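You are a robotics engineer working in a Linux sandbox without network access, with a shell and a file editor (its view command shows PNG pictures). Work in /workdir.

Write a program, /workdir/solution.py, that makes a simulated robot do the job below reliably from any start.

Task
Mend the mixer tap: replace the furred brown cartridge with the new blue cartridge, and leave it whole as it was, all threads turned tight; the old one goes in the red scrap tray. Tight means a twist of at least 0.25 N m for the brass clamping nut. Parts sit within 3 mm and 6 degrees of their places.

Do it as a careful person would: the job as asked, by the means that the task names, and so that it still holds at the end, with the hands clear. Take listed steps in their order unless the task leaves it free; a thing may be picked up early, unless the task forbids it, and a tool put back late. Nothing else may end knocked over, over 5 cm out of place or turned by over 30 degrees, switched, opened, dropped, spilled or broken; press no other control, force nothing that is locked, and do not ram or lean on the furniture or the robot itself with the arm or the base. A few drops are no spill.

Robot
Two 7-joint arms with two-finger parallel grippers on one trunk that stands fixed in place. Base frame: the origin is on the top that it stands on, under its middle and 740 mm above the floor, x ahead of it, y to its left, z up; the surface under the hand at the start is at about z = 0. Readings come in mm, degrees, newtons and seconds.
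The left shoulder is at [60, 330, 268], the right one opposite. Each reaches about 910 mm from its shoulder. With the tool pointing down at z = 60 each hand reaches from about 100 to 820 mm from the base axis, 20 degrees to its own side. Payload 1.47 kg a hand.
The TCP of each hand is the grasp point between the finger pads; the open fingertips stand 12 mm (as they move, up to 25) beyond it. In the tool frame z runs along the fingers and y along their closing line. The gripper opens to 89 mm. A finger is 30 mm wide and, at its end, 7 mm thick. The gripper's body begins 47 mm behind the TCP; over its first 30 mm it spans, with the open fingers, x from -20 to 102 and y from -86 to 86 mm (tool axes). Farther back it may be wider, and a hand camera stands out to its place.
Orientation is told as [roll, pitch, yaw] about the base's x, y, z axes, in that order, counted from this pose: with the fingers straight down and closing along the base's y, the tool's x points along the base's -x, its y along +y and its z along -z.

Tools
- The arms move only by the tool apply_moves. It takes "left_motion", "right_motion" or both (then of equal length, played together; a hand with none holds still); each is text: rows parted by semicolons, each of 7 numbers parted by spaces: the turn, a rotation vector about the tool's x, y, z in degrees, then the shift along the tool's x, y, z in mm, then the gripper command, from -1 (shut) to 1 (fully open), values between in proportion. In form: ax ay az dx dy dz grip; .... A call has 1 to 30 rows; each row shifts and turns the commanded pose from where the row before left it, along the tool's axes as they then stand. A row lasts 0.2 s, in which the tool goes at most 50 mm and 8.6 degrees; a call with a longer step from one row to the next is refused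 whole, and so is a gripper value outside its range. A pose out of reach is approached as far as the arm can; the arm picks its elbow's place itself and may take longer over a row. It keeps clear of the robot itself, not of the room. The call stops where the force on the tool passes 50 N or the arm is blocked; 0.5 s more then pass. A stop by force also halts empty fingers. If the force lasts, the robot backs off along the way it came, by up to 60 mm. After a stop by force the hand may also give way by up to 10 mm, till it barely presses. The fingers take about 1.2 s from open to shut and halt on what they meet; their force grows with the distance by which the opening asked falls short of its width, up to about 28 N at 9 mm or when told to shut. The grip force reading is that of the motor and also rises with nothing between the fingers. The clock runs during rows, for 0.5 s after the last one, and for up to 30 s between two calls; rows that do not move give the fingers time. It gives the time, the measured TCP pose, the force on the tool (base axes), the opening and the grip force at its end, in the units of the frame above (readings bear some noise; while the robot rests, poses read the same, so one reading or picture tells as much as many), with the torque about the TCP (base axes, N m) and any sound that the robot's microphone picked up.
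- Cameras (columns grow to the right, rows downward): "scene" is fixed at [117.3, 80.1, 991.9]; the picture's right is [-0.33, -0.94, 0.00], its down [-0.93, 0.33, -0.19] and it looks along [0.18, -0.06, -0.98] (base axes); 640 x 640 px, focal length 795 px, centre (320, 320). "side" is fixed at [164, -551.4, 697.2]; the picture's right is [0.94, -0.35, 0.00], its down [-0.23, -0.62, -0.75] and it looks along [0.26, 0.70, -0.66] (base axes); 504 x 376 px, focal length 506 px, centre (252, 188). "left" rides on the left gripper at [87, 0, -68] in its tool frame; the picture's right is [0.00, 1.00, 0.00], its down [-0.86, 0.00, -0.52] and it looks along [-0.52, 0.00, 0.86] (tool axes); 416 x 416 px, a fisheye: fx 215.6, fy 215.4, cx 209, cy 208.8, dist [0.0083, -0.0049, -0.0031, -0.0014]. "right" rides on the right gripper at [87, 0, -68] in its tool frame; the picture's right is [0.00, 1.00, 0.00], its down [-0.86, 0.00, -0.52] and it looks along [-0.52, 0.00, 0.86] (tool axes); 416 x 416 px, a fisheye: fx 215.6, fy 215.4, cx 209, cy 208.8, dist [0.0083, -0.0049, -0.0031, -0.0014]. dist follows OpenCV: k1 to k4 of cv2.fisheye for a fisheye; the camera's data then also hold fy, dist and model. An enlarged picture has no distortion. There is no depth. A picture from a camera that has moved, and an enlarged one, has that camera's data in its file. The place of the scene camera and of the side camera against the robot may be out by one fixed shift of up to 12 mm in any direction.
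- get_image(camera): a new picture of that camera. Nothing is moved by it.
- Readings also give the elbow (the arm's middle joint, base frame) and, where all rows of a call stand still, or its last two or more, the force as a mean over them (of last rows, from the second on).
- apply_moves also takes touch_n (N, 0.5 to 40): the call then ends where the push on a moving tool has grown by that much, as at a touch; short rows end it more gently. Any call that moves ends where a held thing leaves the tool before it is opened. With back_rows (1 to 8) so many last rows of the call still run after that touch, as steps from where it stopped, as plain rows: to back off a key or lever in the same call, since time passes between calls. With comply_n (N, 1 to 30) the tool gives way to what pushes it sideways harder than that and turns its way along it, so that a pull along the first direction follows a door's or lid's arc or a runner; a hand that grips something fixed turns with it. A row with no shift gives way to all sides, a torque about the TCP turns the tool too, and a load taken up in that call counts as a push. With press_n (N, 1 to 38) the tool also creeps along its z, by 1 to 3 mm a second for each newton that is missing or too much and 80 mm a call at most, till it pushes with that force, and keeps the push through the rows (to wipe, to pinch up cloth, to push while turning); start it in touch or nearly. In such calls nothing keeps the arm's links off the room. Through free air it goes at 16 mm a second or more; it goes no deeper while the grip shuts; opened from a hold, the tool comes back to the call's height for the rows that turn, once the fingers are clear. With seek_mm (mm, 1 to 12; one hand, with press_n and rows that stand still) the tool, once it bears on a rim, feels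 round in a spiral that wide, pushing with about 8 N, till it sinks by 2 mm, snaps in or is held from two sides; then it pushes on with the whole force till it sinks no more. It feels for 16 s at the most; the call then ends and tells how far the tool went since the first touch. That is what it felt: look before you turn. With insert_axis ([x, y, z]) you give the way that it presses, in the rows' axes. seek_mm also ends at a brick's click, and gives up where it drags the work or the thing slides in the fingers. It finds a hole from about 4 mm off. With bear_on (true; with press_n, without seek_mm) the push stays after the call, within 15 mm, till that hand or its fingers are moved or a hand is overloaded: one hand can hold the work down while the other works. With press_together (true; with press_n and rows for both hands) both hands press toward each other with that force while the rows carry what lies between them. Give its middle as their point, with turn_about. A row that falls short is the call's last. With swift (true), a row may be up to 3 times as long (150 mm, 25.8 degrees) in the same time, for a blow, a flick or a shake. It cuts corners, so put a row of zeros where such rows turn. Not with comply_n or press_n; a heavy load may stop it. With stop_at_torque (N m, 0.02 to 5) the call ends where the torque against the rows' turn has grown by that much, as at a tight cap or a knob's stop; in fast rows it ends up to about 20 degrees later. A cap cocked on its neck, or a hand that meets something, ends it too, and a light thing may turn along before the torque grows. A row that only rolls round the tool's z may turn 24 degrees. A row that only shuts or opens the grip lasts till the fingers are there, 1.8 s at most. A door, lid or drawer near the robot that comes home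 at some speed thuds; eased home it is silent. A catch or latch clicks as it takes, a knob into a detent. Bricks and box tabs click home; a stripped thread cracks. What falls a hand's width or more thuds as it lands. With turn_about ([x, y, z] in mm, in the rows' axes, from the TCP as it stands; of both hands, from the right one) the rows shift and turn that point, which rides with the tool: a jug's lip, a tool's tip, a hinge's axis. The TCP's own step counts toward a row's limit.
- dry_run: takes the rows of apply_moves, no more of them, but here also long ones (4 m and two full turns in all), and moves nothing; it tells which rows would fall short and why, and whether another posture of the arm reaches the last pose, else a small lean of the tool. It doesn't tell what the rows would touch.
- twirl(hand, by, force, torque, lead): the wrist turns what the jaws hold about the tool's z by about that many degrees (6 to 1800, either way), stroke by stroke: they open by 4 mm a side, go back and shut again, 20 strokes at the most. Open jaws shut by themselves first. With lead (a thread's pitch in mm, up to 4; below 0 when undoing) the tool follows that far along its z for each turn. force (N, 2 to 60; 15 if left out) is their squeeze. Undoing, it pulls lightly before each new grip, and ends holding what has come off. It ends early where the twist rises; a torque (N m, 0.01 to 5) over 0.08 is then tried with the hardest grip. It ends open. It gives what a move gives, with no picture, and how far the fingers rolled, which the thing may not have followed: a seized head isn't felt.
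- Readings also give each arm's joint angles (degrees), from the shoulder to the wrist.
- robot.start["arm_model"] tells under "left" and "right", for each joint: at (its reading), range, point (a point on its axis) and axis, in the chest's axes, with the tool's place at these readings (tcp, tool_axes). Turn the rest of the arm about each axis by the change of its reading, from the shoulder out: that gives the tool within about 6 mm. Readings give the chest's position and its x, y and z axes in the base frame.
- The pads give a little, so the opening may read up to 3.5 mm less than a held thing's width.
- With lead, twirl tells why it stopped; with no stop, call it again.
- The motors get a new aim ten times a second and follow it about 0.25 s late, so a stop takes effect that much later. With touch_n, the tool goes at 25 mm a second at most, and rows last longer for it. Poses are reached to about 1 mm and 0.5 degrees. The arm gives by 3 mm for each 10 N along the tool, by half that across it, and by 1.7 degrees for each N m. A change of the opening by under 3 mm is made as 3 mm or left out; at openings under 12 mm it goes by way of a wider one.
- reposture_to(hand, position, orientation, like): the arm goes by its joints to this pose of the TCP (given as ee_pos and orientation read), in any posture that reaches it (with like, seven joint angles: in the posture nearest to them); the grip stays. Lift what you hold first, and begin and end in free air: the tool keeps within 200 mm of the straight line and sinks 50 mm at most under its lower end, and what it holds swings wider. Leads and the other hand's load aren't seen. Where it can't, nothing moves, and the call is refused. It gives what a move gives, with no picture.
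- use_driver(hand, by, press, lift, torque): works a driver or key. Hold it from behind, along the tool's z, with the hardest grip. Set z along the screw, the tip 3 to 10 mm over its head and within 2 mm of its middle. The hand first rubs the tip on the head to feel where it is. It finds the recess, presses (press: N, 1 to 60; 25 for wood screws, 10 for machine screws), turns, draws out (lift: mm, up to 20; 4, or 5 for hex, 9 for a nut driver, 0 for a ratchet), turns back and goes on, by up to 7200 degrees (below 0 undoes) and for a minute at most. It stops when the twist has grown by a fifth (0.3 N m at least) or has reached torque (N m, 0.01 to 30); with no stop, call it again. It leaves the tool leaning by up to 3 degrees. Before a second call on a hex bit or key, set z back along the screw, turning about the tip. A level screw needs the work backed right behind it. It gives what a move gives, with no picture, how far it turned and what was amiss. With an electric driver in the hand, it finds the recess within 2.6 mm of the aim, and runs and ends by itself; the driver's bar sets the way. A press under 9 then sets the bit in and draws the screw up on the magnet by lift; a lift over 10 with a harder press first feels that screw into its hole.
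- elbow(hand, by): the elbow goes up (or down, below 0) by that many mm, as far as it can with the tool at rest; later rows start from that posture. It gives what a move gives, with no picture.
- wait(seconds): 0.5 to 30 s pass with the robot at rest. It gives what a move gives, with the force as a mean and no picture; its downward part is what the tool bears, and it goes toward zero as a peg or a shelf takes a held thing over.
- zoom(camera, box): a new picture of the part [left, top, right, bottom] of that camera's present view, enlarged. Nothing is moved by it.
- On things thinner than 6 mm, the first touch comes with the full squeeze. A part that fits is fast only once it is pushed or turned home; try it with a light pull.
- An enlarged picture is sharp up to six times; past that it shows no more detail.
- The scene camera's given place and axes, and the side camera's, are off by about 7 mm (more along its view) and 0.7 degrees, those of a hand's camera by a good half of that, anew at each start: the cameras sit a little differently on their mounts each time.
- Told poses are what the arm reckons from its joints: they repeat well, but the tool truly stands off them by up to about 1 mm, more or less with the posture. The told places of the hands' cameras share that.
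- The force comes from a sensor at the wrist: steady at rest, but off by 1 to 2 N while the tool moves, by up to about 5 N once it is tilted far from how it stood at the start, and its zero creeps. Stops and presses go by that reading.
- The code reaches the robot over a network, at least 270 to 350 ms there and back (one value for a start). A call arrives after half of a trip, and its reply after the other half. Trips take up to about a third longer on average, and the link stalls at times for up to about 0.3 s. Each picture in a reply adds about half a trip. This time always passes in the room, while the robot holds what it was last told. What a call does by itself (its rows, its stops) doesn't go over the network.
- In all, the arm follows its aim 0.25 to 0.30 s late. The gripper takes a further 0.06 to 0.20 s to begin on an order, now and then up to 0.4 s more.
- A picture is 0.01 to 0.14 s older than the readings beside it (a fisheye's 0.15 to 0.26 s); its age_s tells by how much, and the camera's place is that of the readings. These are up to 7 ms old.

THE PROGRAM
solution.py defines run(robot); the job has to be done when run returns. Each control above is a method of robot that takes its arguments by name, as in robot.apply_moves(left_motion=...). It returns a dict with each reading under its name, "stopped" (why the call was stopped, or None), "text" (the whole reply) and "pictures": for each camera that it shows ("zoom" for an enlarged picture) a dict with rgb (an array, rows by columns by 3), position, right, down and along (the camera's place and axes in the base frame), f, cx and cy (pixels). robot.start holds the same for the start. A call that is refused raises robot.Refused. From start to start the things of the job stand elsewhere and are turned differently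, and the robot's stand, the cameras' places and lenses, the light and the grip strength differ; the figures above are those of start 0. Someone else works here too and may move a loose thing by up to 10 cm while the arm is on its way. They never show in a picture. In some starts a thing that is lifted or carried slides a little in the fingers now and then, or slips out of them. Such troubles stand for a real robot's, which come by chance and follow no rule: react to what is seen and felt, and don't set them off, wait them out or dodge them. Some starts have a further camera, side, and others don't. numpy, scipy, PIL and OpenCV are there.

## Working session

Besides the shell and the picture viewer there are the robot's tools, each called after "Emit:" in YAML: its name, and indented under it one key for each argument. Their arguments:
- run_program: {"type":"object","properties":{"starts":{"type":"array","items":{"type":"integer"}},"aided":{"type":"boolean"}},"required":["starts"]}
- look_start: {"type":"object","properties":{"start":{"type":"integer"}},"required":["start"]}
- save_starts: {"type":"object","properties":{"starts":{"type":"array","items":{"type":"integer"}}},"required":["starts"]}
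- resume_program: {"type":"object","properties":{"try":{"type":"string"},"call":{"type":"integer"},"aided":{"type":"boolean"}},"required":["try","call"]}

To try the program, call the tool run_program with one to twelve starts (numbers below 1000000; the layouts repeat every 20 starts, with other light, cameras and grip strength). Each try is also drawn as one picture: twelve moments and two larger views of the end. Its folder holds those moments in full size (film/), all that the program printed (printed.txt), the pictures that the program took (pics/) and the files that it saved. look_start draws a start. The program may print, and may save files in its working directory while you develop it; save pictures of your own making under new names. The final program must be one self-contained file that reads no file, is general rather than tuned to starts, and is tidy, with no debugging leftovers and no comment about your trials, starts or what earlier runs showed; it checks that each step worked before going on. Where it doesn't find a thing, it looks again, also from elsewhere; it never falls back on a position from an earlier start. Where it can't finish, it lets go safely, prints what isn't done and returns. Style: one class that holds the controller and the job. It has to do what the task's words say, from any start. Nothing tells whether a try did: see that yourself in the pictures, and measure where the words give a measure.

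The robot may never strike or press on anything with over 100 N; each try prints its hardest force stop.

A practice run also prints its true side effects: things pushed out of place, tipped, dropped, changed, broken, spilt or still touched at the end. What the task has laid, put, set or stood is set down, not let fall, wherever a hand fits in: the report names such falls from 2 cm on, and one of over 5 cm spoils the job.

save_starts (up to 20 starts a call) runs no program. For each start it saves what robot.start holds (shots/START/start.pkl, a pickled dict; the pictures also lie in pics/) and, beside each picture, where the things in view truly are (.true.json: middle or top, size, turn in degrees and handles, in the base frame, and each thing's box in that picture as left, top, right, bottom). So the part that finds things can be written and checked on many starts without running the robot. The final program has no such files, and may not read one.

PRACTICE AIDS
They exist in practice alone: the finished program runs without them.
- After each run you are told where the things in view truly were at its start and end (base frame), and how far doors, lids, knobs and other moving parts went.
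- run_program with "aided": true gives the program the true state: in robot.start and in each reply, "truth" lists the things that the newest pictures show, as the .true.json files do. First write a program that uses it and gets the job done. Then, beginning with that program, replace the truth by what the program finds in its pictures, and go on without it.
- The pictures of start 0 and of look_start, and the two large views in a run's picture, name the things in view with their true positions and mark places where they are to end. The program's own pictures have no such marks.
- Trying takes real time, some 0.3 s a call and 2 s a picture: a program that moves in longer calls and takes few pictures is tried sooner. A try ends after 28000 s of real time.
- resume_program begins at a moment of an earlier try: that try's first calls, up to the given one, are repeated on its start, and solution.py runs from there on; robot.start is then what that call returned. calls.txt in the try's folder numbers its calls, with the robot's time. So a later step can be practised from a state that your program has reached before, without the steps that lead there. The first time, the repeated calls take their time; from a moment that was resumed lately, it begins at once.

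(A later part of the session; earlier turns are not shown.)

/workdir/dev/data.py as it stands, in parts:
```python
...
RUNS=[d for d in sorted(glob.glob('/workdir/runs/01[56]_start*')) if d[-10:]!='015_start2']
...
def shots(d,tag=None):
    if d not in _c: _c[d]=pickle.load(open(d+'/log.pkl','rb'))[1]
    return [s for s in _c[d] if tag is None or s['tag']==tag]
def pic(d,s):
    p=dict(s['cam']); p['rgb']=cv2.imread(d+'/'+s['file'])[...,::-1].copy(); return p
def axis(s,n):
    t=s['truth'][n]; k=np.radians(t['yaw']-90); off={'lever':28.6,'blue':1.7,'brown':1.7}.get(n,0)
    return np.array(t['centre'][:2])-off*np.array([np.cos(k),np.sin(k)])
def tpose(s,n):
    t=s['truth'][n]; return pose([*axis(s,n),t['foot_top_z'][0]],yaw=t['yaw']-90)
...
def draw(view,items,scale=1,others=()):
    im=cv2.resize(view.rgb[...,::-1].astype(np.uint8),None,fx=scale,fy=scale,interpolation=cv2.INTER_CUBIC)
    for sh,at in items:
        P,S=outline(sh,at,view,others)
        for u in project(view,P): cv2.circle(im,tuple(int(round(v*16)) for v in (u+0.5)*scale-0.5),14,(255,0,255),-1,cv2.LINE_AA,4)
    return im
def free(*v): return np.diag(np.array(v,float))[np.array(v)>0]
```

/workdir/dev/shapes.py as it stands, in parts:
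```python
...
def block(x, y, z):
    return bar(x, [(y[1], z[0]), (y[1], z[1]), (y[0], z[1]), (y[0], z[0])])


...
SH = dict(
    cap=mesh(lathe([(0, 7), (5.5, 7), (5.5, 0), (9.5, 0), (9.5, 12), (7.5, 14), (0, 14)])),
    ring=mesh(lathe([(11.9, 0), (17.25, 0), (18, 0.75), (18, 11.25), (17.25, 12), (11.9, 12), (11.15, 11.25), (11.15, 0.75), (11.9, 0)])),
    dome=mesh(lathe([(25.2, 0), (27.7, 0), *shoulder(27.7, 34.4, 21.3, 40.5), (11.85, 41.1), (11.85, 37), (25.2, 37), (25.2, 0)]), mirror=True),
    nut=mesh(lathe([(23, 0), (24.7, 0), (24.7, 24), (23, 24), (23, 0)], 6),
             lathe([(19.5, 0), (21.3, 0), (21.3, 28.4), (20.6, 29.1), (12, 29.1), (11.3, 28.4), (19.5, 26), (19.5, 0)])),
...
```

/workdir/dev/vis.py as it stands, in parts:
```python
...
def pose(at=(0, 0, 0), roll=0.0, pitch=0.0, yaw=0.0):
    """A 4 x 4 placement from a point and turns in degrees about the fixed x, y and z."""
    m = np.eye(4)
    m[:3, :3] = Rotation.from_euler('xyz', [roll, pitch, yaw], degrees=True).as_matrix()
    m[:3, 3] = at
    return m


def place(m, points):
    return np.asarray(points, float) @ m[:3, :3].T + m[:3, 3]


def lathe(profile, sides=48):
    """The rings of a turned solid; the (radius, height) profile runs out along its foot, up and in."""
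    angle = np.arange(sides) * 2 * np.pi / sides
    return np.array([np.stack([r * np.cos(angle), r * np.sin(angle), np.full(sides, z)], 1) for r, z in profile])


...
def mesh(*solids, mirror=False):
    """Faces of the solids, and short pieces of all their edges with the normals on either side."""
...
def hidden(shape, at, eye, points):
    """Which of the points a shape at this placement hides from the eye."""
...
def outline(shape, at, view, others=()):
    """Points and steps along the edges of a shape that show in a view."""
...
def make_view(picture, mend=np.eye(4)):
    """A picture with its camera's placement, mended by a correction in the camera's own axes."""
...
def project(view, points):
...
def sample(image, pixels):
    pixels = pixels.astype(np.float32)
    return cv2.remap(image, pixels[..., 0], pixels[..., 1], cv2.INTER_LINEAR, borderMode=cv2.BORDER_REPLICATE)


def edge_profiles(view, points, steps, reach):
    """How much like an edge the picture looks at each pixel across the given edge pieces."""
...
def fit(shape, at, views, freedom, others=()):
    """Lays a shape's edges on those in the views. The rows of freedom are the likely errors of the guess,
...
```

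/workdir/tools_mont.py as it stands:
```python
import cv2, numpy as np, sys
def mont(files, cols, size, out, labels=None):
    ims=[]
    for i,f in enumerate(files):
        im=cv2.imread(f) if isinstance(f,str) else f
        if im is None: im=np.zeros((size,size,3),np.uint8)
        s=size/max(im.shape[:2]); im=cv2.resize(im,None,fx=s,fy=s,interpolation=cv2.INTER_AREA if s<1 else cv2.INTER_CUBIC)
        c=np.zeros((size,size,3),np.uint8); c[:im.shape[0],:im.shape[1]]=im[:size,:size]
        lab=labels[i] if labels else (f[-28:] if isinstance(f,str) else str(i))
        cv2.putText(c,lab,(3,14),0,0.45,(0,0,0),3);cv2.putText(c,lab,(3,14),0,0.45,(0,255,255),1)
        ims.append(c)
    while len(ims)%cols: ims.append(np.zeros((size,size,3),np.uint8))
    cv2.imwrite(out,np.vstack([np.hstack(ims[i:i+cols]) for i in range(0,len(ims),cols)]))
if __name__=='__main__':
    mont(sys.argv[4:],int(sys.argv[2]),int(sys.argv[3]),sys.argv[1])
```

View /workdir/v/a.png

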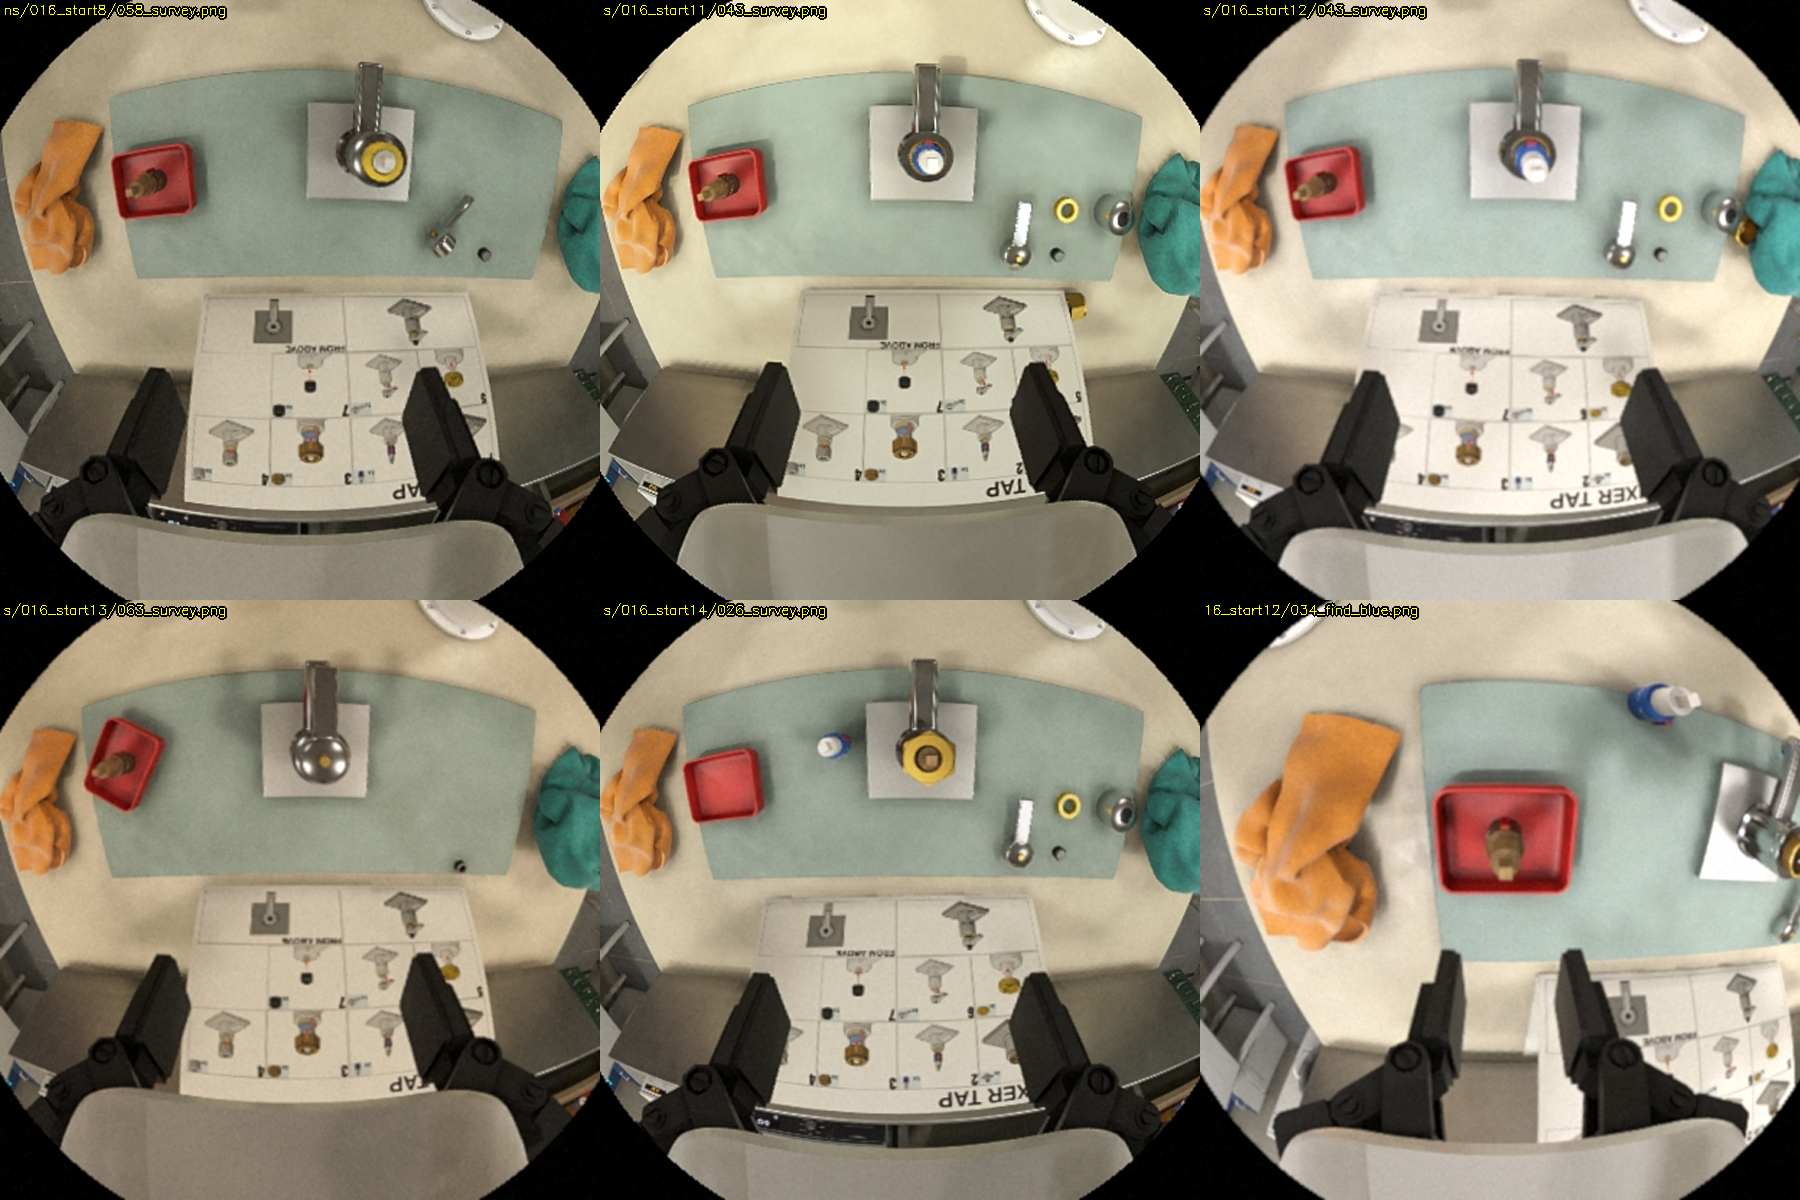

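```bash
cd /workdir/dev && cat > t8.py <<'E'
from data import *
import json
ims=[]
for s in range(20):
    t=json.load(open(f'../shots/{s}/pics/000_scene.true.json'))['things']
    d={x['name'].split()[-1]:x for x in t if 'centre' in x}
    print(s,[ (k,d[k]['centre'],d[k]['yaw'],d[k]['tilt']) for k in ('cartridge','tray','leaflet') if k in d], d['body']['centre'][:2])
for s in (19,3,4,16,17,18):
    st=pickle.load(open(f'../shots/{s}/start.pkl','rb')); v=make_view(st['pictures']['scene'])
    x=np.arange(600,-100,-1.25); y=np.arange(450,-250,-1.25)
    P=np.stack(np.broadcast_arrays(x[:,None],y[None,:],10.),2)
    im=sample(v.rgb,project(v,P))[...,::-1].astype(np.uint8).copy()
    for a in range(-100,600,100): cv2.line(im,(0,int((600-a)/1.25)),(560,int((600-a)/1.25)),(0,255,0) if a==0 else (0,160,255),1)
    for a in range(-200,450,100): cv2.line(im,(int((450-a)/1.25),0),(int((450-a)/1.25),560),(0,255,0) if a==0 else (0,160,255),1)
    ims.append(im)
mont(ims,3,560,'../v/a.png',[str(s) for s in (19,3,4,16,17,18)])
E
python3 t8.py
```

```text
0 [('cartridge', [232.0, -4.0, 49.0], 57.0, 0), ('tray', [231.0, -95.0, 25.0], 168.0, 0), ('leaflet', [605.0, 80.0, 133.0], -87.0, 0)] [281.0, 135.0]
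1 [('cartridge', [317.0, 5.0, 49.0], -132.0, 0), ('tray', [330.0, -127.0, 25.0], -90.0, 0), ('leaflet', [615.0, 181.0, 133.0], -90.0, 0)] [281.0, 135.0]
2 [('cartridge', [308.0, 26.0, 49.0], 30.0, 0), ('tray', [179.0, -19.0, 23.0], -62.0, 7), ('leaflet', [598.0, 186.0, 133.0], -90.0, 0)] [281.0, 185.0]
3 [('cartridge', [245.0, -106.0, 49.0], 60.0, 0), ('tray', [119.0, -68.0, 22.0], 75.0, 7), ('leaflet', [549.0, 64.0, 133.0], -92.0, 0)] [231.0, 85.0]
4 [('cartridge', [182.0, 7.0, 39.0], -13.0, 0), ('tray', [312.0, -99.0, 25.0], 180.0, 0), ('leaflet', [609.0, 151.0, 133.0], -92.0, 0)] [281.0, 135.0]
5 [('cartridge', [328.0, 78.0, 49.0], 58.0, 0), ('tray', [190.0, -11.0, 24.0], 166.0, 8), ('leaflet', [612.0, 169.0, 133.0], -90.0, 0)] [281.0, 185.0]
6 [('cartridge', [204.0, 34.0, 49.0], -83.0, 0), ('tray', [330.0, -127.0, 25.0], -90.0, 0), ('leaflet', [607.0, 130.0, 133.0], -93.0, 0)] [281.0, 135.0]
7 [('cartridge', [278.0, -66.0, 49.0], -102.0, 0), ('tray', [174.0, -88.0, 25.0], -33.0, 0), ('leaflet', [562.0, 137.0, 133.0], -91.0, 0)] [231.0, 85.0]
8 [('cartridge', [313.0, 71.0, 49.0], 96.0, 0), ('tray', [330.0, -77.0, 25.0], -90.0, 0), ('leaflet', [605.0, 175.0, 133.0], -90.0, 0)] [281.0, 185.0]
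9 [('cartridge', [202.0, -35.0, 49.0], 48.0, 0), ('tray', [330.0, -127.0, 25.0], -90.0, 0), ('leaflet', [597.0, 104.0, 133.0], -91.0, 0)] [281.0, 135.0]
10 [('cartridge', [292.0, 13.0, 49.0], 122.0, 0), ('tray', [330.0, -127.0, 25.0], -90.0, 0), ('leaflet', [603.0, 108.0, 133.0], -90.0, 0)] [281.0, 135.0]
11 [('cartridge', [258.0, 25.0, 49.0], -117.0, 0), ('tray', [330.0, -127.0, 25.0], -90.0, 0), ('leaflet', [599.0, 165.0, 133.0], -90.0, 0)] [281.0, 135.0]
12 [('cartridge', [210.0, -12.0, 49.0], 117.0, 0), ('tray', [330.0, -127.0, 25.0], -90.0, 0), ('leaflet', [607.0, 120.0, 133.0], -92.0, 0)] [281.0, 135.0]
13 [('cartridge', [307.0, 35.0, 49.0], 30.0, 0), ('tray', [300.0, -120.0, 25.0], -34.0, 0), ('leaflet', [598.0, 172.0, 133.0], -90.0, 0)] [281.0, 135.0]
14 [('cartridge', [294.0, 36.0, 49.0], -153.0, 0), ('tray', [330.0, -127.0, 25.0], -90.0, 0), ('leaflet', [610.0, 104.0, 133.0], -89.0, 0)] [281.0, 135.0]
15 [('cartridge', [203.0, -11.0, 49.0], -46.0, 0), ('tray', [330.0, -77.0, 25.0], -90.0, 0), ('leaflet', [615.0, 197.0, 133.0], -89.0, 0)] [281.0, 185.0]
16 [('cartridge', [279.0, 16.0, 49.0], 100.0, 0), ('tray', [330.0, -127.0, 25.0], -90.0, 0), ('leaflet', [610.0, 150.0, 133.0], -90.0, 0)] [281.0, 135.0]
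17 [('cartridge', [269.0, -32.0, 49.0], -108.0, 0), ('tray', [127.0, -73.0, 22.0], -100.0, 8), ('leaflet', [557.0, 58.0, 133.0], -89.0, 0)] [231.0, 85.0]
18 [('cartridge', [241.0, -113.0, 49.0], 75.0, 0), ('tray', [330.0, -127.0, 25.0], -90.0, 0), ('leaflet', [605.0, 79.0, 133.0], -92.0, 0)] [281.0, 135.0]
19 [('cartridge', [132.0, 31.0, 16.0], 90.0, 90), ('tray', [326.0, -91.0, 25.0], -105.0, 0), ('leaflet', [608.0, 218.0, 133.0], -93.0, 0)] [281.0, 135.0]
```

View /workdir/v/a.png

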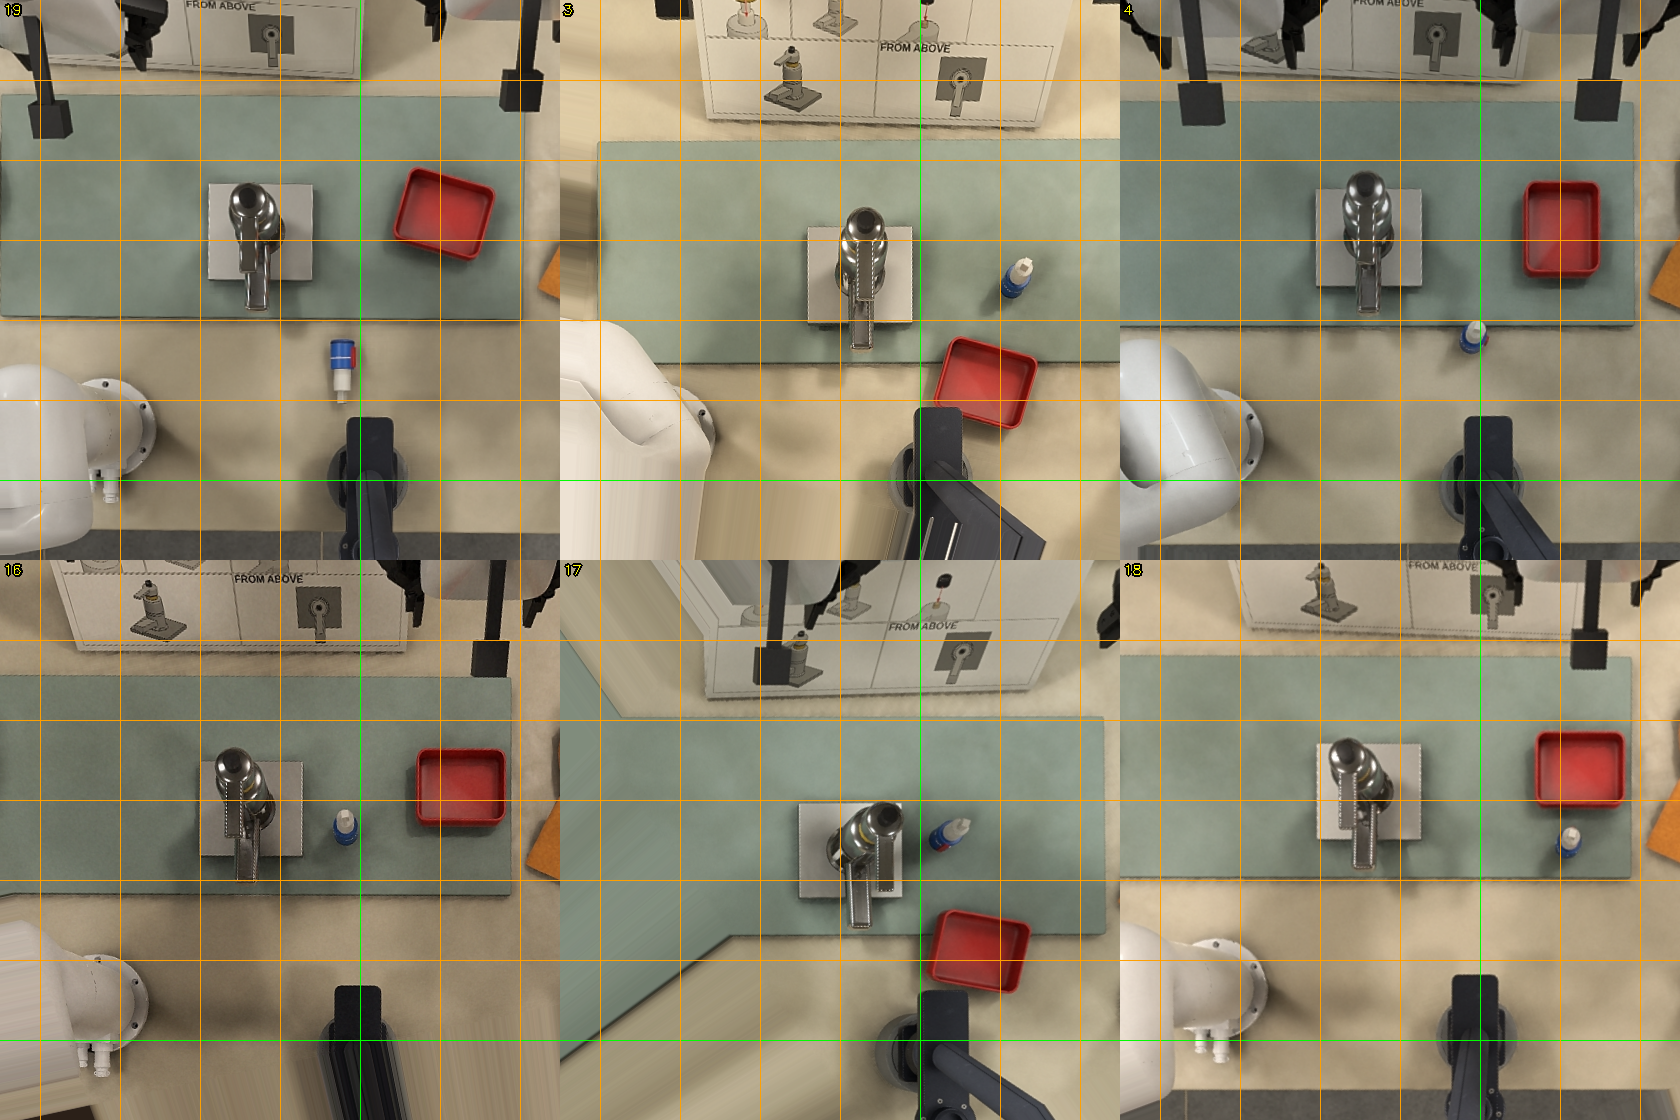

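```bash
cd /workdir/dev && cat > t9.py <<'E'
from data import *
from shapes import *
cal=pickle.load(open('cal.pkl','rb'))
np.set_printoptions(suppress=True,precision=2,linewidth=200)
def chroma(rgb):
    l=np.log(rgb+12.); return np.stack([l[...,0]-l[...,1],l[...,2]-l[...,1],l.mean(-1)],-1)
R={}
for d in RUNS:
    s=shots(d,'survey')[0]; v=make_view(pic(d,s),cal[d]); T=axis(s,'cap')
    def at(P): return np.median(chroma(sample(v.rgb,project(v,np.array(P,float))[None])[0]),0)
    g=np.array([[x,y,0] for x in (-4,0,4) for y in (-4,0,4)])
    b=at(g+[*T+[100,130],10]); R.setdefault('board',[]).append(b)
    for k,P in dict(table=[T[0]-140,T[1]+60,0],board2=[*T+[0,280],10],board3=[*T+[140,-250],10],plate=[*T+[40,-45],24],tray=[*s['truth']['tray']['centre'][:2],14]).items(): R.setdefault(k,[]).append(at(g+P)-b)
    for n,tag,band in (('cap','cap_stand',(0,14)),('ring','ring_stand',(0,12)),('nut','nut_stand',(0,30)),('dome','dome_stand',(36,42)),('lever','lever_stand',(21,26)),('blue','blue_stand',(3,35)),('brown','brown_seated',(40,78))):
        for q in shots(d,tag)[:1]:
            v=make_view(pic(d,q),cal[d]); A=tpose(q,n); sh=SH[n]; C=sh.faces.mean(1); C=C[(C[:,2]>=band[0])&(C[:,2]<=band[1])]; P=place(A,C); P=P[~hidden(sh,A,v.frame[:3,3],P)]
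            c=chroma(sample(v.rgb,project(v,P)[None])[0])-b
            R.setdefault(n,[]).append(np.median(c,0))
for k,a in R.items(): a=np.array(a); print('%-7s'%k,'min',a.min(0),'med',np.median(a,0),'max',a.max(0))
E
python3 t9.py
```

```text
board   min [-0.12 -0.16  4.88] med [-0.06 -0.11  5.16] max [-0.02 -0.02  5.26]
table   min [ 0.11 -0.07  0.08] med [ 0.12 -0.06  0.14] max [ 0.14 -0.06  0.22]
board2  min [-0.02  0.    0.04] med [-0.01  0.01  0.06] max [-0.01  0.03  0.14]
board3  min [-0.02  0.   -0.07] med [-0.    0.01  0.05] max [0.   0.03 0.12]
plate   min [0.07 0.02 0.05] med [0.08 0.04 0.16] max [0.09 0.05 0.27]
tray    min [ 0.78  0.   -0.39] med [ 0.9   0.02 -0.24] max [ 1.01  0.05 -0.17]
cap     min [ 0.07 -0.01 -1.59] med [ 0.08  0.02 -1.12] max [ 0.1   0.04 -0.96]
ring    min [ 0.19 -1.12 -0.57] med [ 0.22 -1.03 -0.45] max [ 0.23 -0.96 -0.29]
nut     min [ 0.25 -0.73 -0.74] med [ 0.27 -0.67 -0.38] max [ 0.32 -0.61 -0.2 ]
dome    min [ 0.07 -0.03 -0.69] med [ 0.09 -0.01 -0.53] max [ 0.1  -0.   -0.38]
lever   min [ 0.1  -0.03 -0.48] med [ 0.11 -0.01 -0.36] max [ 0.12 -0.01 -0.18]
blue    min [-0.42  0.46 -0.63] med [-0.31  0.54 -0.52] max [-0.17  0.61 -0.14]
brown   min [ 0.29 -0.34 -1.  ] med [ 0.3  -0.3  -0.68] max [ 0.31 -0.28 -0.6 ]
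```

```bash
cd /workdir/dev && cat > t10.py <<'E'
from data import *
np.set_printoptions(suppress=True,precision=2,linewidth=200)
R0=np.diag([-1.,1,-1,1]); rec=[]
for d in RUNS:
    log=pickle.load(open(d+'/log.pkl','rb'))[0]
    M=lambda r: pose(r['left_ee_pos'],*r['left_orientation'])@R0
    C=M(log[0][2]); seq=[]
    for i,(name,k,r) in enumerate(log):
        if name=='reposture_to': C=pose(k['position'],*k['orientation'])@R0
        if name!='apply_moves' or 'left_motion' not in k: continue
        rows=np.array([[float(v) for v in row.split()] for row in k['left_motion'].split(';')]); C0=C.copy()
        for row in rows:
            m=np.eye(4); m[:3,:3]=Rotation.from_rotvec(row[:3],degrees=True).as_matrix(); m[:3,3]=row[3:6]; C=C@m
        e=M(r)[:3,3]-C[:3,3]; kind='free'
        if r['stopped'] and 'lies on the row' in r['stopped']: kind='touch'; C[2,3]=M(r)[2,3]; e[2]=0
        elif r['stopped']: C=M(r); kind='stop'
        elif 'press_n' in k: kind='press'; C[2,3]=M(r)[2,3]
        seq.append((i,kind,np.linalg.norm(rows[-1,3:6]).round(1),np.linalg.norm(C[:3,3]-C0[:3,3]).round(0),e,np.abs(r['left_force']).max()))
    rec.append(seq)
    if d[-7:]=='_start9':
        for q in seq[:62]: print(q)
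E
python3 t10.py | sed 's/np.float64//g; s/array//g' | cut -c1-90
```

```text
(3, 'free', (40.9), (164.0), ([-0.1, -0.1, -0.4]), (0.4))
(5, 'free', (44.8), (134.0), ([-0.07, -0.07,  0.34]), (0.2))
(7, 'free', (0.0), (0.0), ([-0.07,  0.27,  0.36]), (0.3))
(9, 'free', (0.0), (0.0), ([-0.37, -0.17,  0.05]), (0.2))
(11, 'free', (3.3), (10.0), ([ 0.15, -0.48,  0.52]), (0.2))
(13, 'free', (3.6), (47.0), ([-0.13, -0.07,  0.4 ]), (0.2))
(15, 'free', (4.1), (53.0), ([-0.17,  0.44, -0.13]), (0.2))
(16, 'free', (10.7), (11.0), ([0.1 , 0.5 , 0.16]), (0.1))
(18, 'free', (0.0), (24.0), ([0.16, 0.44, 0.27]), (2.2))
(20, 'free', (8.0), (18.0), ([0.22, 0.29, 0.2 ]), (0.1))
(22, 'free', (27.0), (243.0), ([ 0.68, -0.14,  0.16]), (0.2))
(23, 'free', (26.0), (156.0), ([-0.12,  0.18,  0.38]), (0.4))
(24, 'touch', (2.8), (14.0), ([ 0.  , -0.31,  0.  ]), (0.5))
(25, 'free', (24.6), (49.0), ([ 0.29, -0.38, -0.59]), (0.4))
(27, 'free', (34.7), (270.0), ([-0.4 , -0.24, -0.36]), (0.3))
(29, 'free', (0.0), (41.0), ([ 0.09,  0.31, -0.19]), (0.2))
(31, 'free', (8.5), (27.0), ([-0.31, -0.02,  0.44]), (1.2))
(33, 'free', (26.8), (187.0), ([0.18, 0.01, 0.25]), (1.3))
(34, 'free', (28.1), (140.0), ([0.15, 0.39, 0.11]), (1.3))
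(35, 'touch', (2.7), (14.0), ([0.36, 0.43, 0.  ]), (0.3))
(36, 'free', (22.0), (66.0), ([ 0.71,  0.26, -0.11]), (0.2))
(38, 'free', (37.5), (206.0), ([-0.03,  0.43, -0.76]), (0.2))
(40, 'free', (0.0), (40.0), ([ 0.49,  0.6 , -0.19]), (0.2))
(42, 'free', (10.3), (41.0), ([-0.15,  0.8 , -0.32]), (0.3))
(44, 'free', (26.7), (214.0), ([ 0.18,  1.23, -0.54]), (0.3))
(45, 'free', (28.0), (140.0), ([-0.19,  0.8 , -0.61]), (0.2))
(46, 'touch', (2.7), (14.0), ([-0.17,  0.33,  0.  ]), (0.8))
(47, 'free', (23.3), (47.0), ([ 0.02,  0.6 , -0.08]), (0.3))
(49, 'free', (35.6), (239.0), ([ 0.41,  1.41, -0.16]), (0.2))
(51, 'free', (0.0), (70.0), ([-0.05,  1.15, -0.14]), (0.4))
(53, 'free', (10.3), (82.0), ([-0.45,  0.83,  0.64]), (0.5))
(55, 'free', (29.0), (290.0), ([-0.16,  0.73,  0.22]), (0.5))
(56, 'free', (28.0), (140.0), ([-0.16,  0.77,  0.63]), (0.3))
(57, 'touch', (2.8), (15.0), ([-0.76,  1.16,  0.  ]), (0.6))
(58, 'free', (25.9), (78.0), ([0.18, 0.12, 0.75]), (0.3))
(60, 'free', (36.3), (297.0), ([-0.41,  1.68, -0.03]), (0.2))
(62, 'free', (0.0), (74.0), ([-0.18,  1.17,  0.1 ]), (0.4))
(64, 'free', (0.0), (0.0), ([-0.08,  1.27,  0.1 ]), (5.6))
(65, 'free', (0.1), (1.0), ([0.02, 0.97, 0.2 ]), (3.9))
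(66, 'free', (0.0), (0.0), ([0.02, 0.97, 0.2 ]), (0.2))
(67, 'free', (0.0), (0.0), ([0.02, 0.47, 0.7 ]), (0.3))
(68, 'free', (0.0), (0.0), ([-0.58,  1.07,  0.8 ]), (3.2))
(69, 'free', (0.1), (1.0), ([-0.28,  1.07,  0.95]), (3.4))
(70, 'free', (0.0), (0.0), ([-0.28,  0.67,  1.05]), (0.3))
(71, 'free', (0.0), (0.0), ([-0.78,  0.47,  1.65]), (0.4))
(72, 'free', (0.0), (0.0), ([-0.58,  0.87,  1.15]), (3.1))
(73, 'free', (0.1), (1.0), ([-0.28,  1.27,  1.3 ]), (4.1))
(74, 'free', (0.0), (0.0), ([-0.18,  1.27,  1.3 ]), (0.3))
(75, 'free', (0.0), (0.0), ([-0.58,  0.07,  2.3 ]), (0.2))
(76, 'free', (0.0), (0.0), ([-0.68,  0.77,  1.8 ]), (3.2))
(77, 'free', (0.1), (1.0), ([-0.38,  0.87,  2.8 ]), (0.8))
(78, 'free', (10.1), (71.0), ([-0.88,  0.22,  3.03]), (0.9))
(80, 'free', (11.9), (309.0), ([0.1 , 0.39, 3.12]), (0.7))
(81, 'free', (28.0), (140.0), ([-0.23, -0.18,  3.56]), (0.8))
(82, 'touch', (2.8), (10.0), ([ 0.14, -0.34,  0.  ]), (0.5))
(83, 'free', (20.9), (63.0), ([ 0.  ,  0.31, -0.48]), (0.3))
(85, 'free', (38.6), (333.0), ([-1.47,  0.08, -0.92]), (0.2))
(87, 'free', (0.0), (88.0), ([-0.74,  0.89, -0.59]), (0.4))
(89, 'free', (11.0), (32.0), ([-1.32,  0.46, -0.91]), (0.6))
(91, 'free', (26.4), (26.0), ([-1.17,  0.86, -0.06]), (0.6))
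(93, 'free', (29.3), (263.0), ([-1.25,  0.8 , -0.99]), (0.3))
(95, 'free', (24.9), (50.0), ([-0.89,  1.1 , -1.14]), (0.6))
```

```bash
cd /workdir/dev && cat > t11.py <<'E'
from data import *
from shapes import *
cal=pickle.load(open('cal.pkl','rb'))
q=dict(x0=-62,x1=62,py=65,pz=24,r=27.5,h=82,nr=18.5,nb=15.5,nh=94,sw=13,sx=103,sz=77)
def build(q):
    g=SimpleNamespace(**q)
    return mesh(block((g.x0,g.x1),(-g.py,g.py),(10,g.pz)),lathe([(0,g.pz),(g.r,g.pz),(g.r,g.h),(g.nr,g.h),(g.nr,g.nh),(g.nb,g.nh),(g.nb,74),(0,74)]),
      place(pose([g.sx,0,g.sz],pitch=-7),block((-80,0),(-g.sw,g.sw),(-18,0))))
def score(sh,at,v,o):
    P,S=outline(sh,at,v,o); pr,ac,L=edge_profiles(v,P,S,8); return (gaussian_filter1d(pr,0.7,axis=1)[:,8]@L)/L.sum()
items=[]
for d in RUNS[2:]:
    s=shots(d,'survey')[0]; T=pose([*axis(s,'cap'),0],yaw=180)
    items.append([make_view(pic(d,s),cal[d]),T,[(SH['lever'],T@pose([0,0,137])),(SH['dome'],T@pose([0,0,82]))],free(1,1,0,0,0,0)])
    for s in shots(d,'brown_seated'): items.append([make_view(pic(d,s),cal[d]),T,[(SH['blue'],T@pose([0,0,74]))],free(1,1,0,0,0,0)])
for it in range(4):
    sh=build(q); ws=[]
    for i in items: i[1],w,L=fit(sh,i[1],[i[0]],i[3],i[2]); ws.append(w)
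    print(np.round(np.mean(ws),3),q,flush=True)
    for key in q:
        ds=np.array([-4,-3,-2,-1.2,-.5,0,.5,1.2,2,3,4])*(1 if it<2 else 0.3)
        sc=[np.mean([score(sh,i[1],i[0],i[2]) for i in items[:14]])-abs(dd)*0.0005 for dd in ds for sh in [build({**q,key:q[key]+dd})]]
        q[key]=round(float(q[key]+ds[np.argmax(sc)]),2)
print(q); sh=build(q)
a=draw(items[0][0],[(sh,items[0][1])],4,items[0][2]); u=(project(items[0][0],place(items[0][1],[20,0,50]))*4).astype(int)
mont([a[max(u[1]-260,0):u[1]+260,u[0]-260:u[0]+260],draw(items[3][0],[(sh,items[3][1])],2,items[3][2])],2,800,'../v/a.png')
E
python3 t11.py; grep -n "dome" ../runs/016_start13/printed.txt | tail -6 | cut -c1-330;  sed -n '55,76p' ../runs/016_start10/printed.txt | grep -v "^   *{" | cut -c1-200; python3 - <<'E'
import pickle
log=pickle.load(open('/workdir/runs/016_start10/log.pkl','rb'))[0]
print([(i,t['yaw']) for i,(n,k,r) in enumerate(log) for t in r.get('truth',[]) if 'blue' in t['name'] and 'centre' in t and i>108][::3])
E
```

```text
0.492 {'x0': -62, 'x1': 62, 'py': 65, 'pz': 24, 'r': 27.5, 'h': 82, 'nr': 18.5, 'nb': 15.5, 'nh': 94, 'sw': 13, 'sx': 103, 'sz': 77}
0.656 {'x0': -60.8, 'x1': 58.0, 'py': 64.5, 'pz': 22.0, 'r': 27.5, 'h': 82.0, 'nr': 18.5, 'nb': 16.0, 'nh': 94.0, 'sw': 10.0, 'sx': 99.0, 'sz': 74.0}
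0.672 {'x0': -60.8, 'x1': 56.8, 'py': 64.5, 'pz': 22.0, 'r': 27.5, 'h': 82.5, 'nr': 18.5, 'nb': 16.0, 'nh': 94.5, 'sw': 10.0, 'sx': 99.5, 'sz': 74.0}
0.7 {'x0': -60.65, 'x1': 56.8, 'py': 64.65, 'pz': 22.0, 'r': 27.35, 'h': 82.5, 'nr': 18.65, 'nb': 16.0, 'nh': 94.5, 'sw': 10.15, 'sx': 99.5, 'sz': 74.0}
{'x0': -60.5, 'x1': 56.8, 'py': 64.65, 'pz': 22.0, 'r': 27.35, 'h': 82.5, 'nr': 18.65, 'nb': 16.0, 'nh': 94.35, 'sw': 10.15, 'sx': 99.5, 'sz': 74.0}
82:153 dome over t 322.6 [302.6, 134.5, 203.0] [0.1, -0.1, -0.6] F [0.0, -1.4, -0.4] Tz 0.02 gap 54.1   inhand [-0.4  0.5 18. ] yaw -101 tilt 0
84:156 dome touch t 327.8 [307.8, 134.8, 148.1] [0.1, 0.0, -0.5] F [0.0, -1.1, -0.2] Tz 0.02 gap 54.1 stopped in row 13 (left hand): the force on the tool changed by as much as was asked; the commanded pose now lies on the row's lin  inhand [-0.2  0.2 18.1] yaw -102 tilt 1
85:157 dome press t 330.3 [309.0, 134.1, 142.8] [0.1, -0.3, -0.7] F [-5.2, 4.4, 20.6] Tz -0.05 gap 54.1   inhand [ 0.1 -0.1 15.8] yaw -101 tilt 7
86:158 dome seek t 344.3 [306.3, 134.3, 135.1] [-0.8, -2.9, -0.3] F [-0.6, -0.3, 0.6] Tz 0.03 gap 54.1 stopped in row 8 (left hand): it sank and bears again, or is held from two sides; the commanded pose is now the measured one  inhand [ 1.  -0.1 14.1] yaw -102 tilt 5
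87:   fitted {'name': 'chrome dome cover', 'centre': [306.0, 134.0, 121.0], 'size': [55.0, 55.0, 40.0], 'yaw': -102.0, 'tilt': 7, 'foot_top_z': [98.0, 144.0]}
112:dome {'name': 'chrome dome cover', 'centre': [305.0, 135.0, 104.0], 'size': [55.0, 55.0, 40.0], 'yaw': -97.0, 'tilt': 0, 'foot_top_z': [83.0, 124.0]}
108 blue lifted t 208.7 [289.9, 12.2, 200.3] [0.0, -0.2, -147.8] F [0.3, 0.4, -0.6] Tz -0.01 gap 20.9   inhand [ 1.5 -0.1 28.3] yaw -98 tilt 0
110 blue over t 215.6 [304.4, 135.4, 174.3] [0.1, 0.0, 0.4] F [0.2, 0.1, -0.3] Tz -0.01 gap 20.9   inhand [ 2.4  0.6 28.3] yaw -97 tilt 0
112 blue touch t 218.1 [305.2, 134.7, 153.0] [0.2, -0.1, 0.4] F [0.7, 0.2, 0.6] Tz -0.02 gap 20.9 stopped in row 6 (left hand): the force on the tool changed by as much as was asked; the commanded pos
113 blue press t 220.5 [305.3, 134.8, 152.9] [0.1, -0.1, 0.4] F [0.2, -0.1, 4.4] Tz -0.01 gap 20.9   inhand [ 2.3  0.2 28.9] yaw -98 tilt 1
114 blue seek t 231.4 [305.8, 134.9, 141.6] [-0.9, -0.6, 1.0] F [0.1, 0.1, 0.4] Tz -0.01 gap 20.9 stopped in row 8 (left hand): it sank and bears again, or is held from two sides; the commanded pose i
   fitted {'name': 'new blue cartridge', 'centre': [303.0, 135.0, 113.0], 'size': [30.0, 33.0, 78.0], 'yaw': -96.0, 'tilt': 0, 'foot_top_z': [74.0, 153.0]}
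   seen nut [435.0, 415.0, 25.0] 120.0 0
   at grip [436.0, 414.0, 25.0]
121 nut grip t 242.5 [436.0, 414.3, 40.8] [-0.1, -0.4, 30.4] F [0.1, 0.1, -0.1] Tz -0.01 gap 42.5   inhand [ 0.3 -0.2 15.8] yaw 90 tilt 0
122 nut lifted t 244.5 [435.1, 413.9, 200.5] [-0.1, -0.3, 30.4] F [0.5, 0.5, -0.7] Tz -0.01 gap 42.5   inhand [ 0.1  0.2 16.5] yaw 90 tilt 0
125 nut over t 253.7 [305.9, 133.7, 193.9] [0.1, -0.2, -48.0] F [0.3, 0.1, -0.9] Tz 0.01 gap 42.5   inhand [ 0.2  0.2 15.9] yaw 90 tilt 0
127 nut touch t 257.4 [306.3, 133.7, 143.2] [0.1, -0.2, -48.0] F [0.4, 0.0, 0.4] Tz -0.01 gap 42.5 stopped in row 12 (left hand): the force on the tool changed by as much as was asked; the commanded p
128 screw t 263.2 [306.1, 134.6, 138.9] [-0.2, -0.1, 12.3] F [0.1, 0.1, -0.7] Tz -0.02 gap 42.5   inhand [ 0.3 -0.5 15.9] yaw 90 tilt 0
132 screw t 276.6 [306.7, 135.4, 137.8] [0.2, 0.0, 12.3] F [0.3, 3.7, 1.1] Tz -0.05 gap 42.5   inhand [ 1.7 -0.1 33.8] yaw 151 tilt 0
136 screw t 290.5 [306.6, 135.5, 135.8] [0.2, -0.1, 12.2] F [-1.0, 4.9, 3.9] Tz 0.01 gap 42.5   inhand [ 1.7 -0.3 33.8] yaw -149 tilt 0
141 screw t 308.0 [306.7, 135.2, 133.6] [0.1, -0.3, 12.5] F [-0.8, 5.3, 4.2] Tz -0.02 gap 42.5   inhand [ 1.9  0.1 32.6] yaw -90 tilt 0
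145 screw t 322.2 [304.5, 136.1, 132.1] [-0.1, -0.2, 118.1] F [0.1, 0.3, 0.2] Tz -0.31 gap 42.5 stopped in row 27 (left hand): the torque grew by the amount asked; the commanded pose is now the measur
[(109, 114.0), (112, -98.0), (115, -96.0), (118, -96.0), (121, -96.0), (124, -96.0), (127, -96.0), (130, -96.0), (133, -96.0), (136, -96.0), (139, -96.0), (142, -96.0), (145, -96.0), (148, -96.0), (151, -96.0), (154, -96.0), (157, -96.0), (160, -96.0), (163, -96.0), (166, -96.0), (169, -96.0), (172, -96.0), (175, -96.0), (178, -96.0), (181, -96.0), (184, -96.0), (187, -96.0), (190, -96.0), (193, -96.0), (196, -96.0), (199, -96.0), (202, -96.0)]
```

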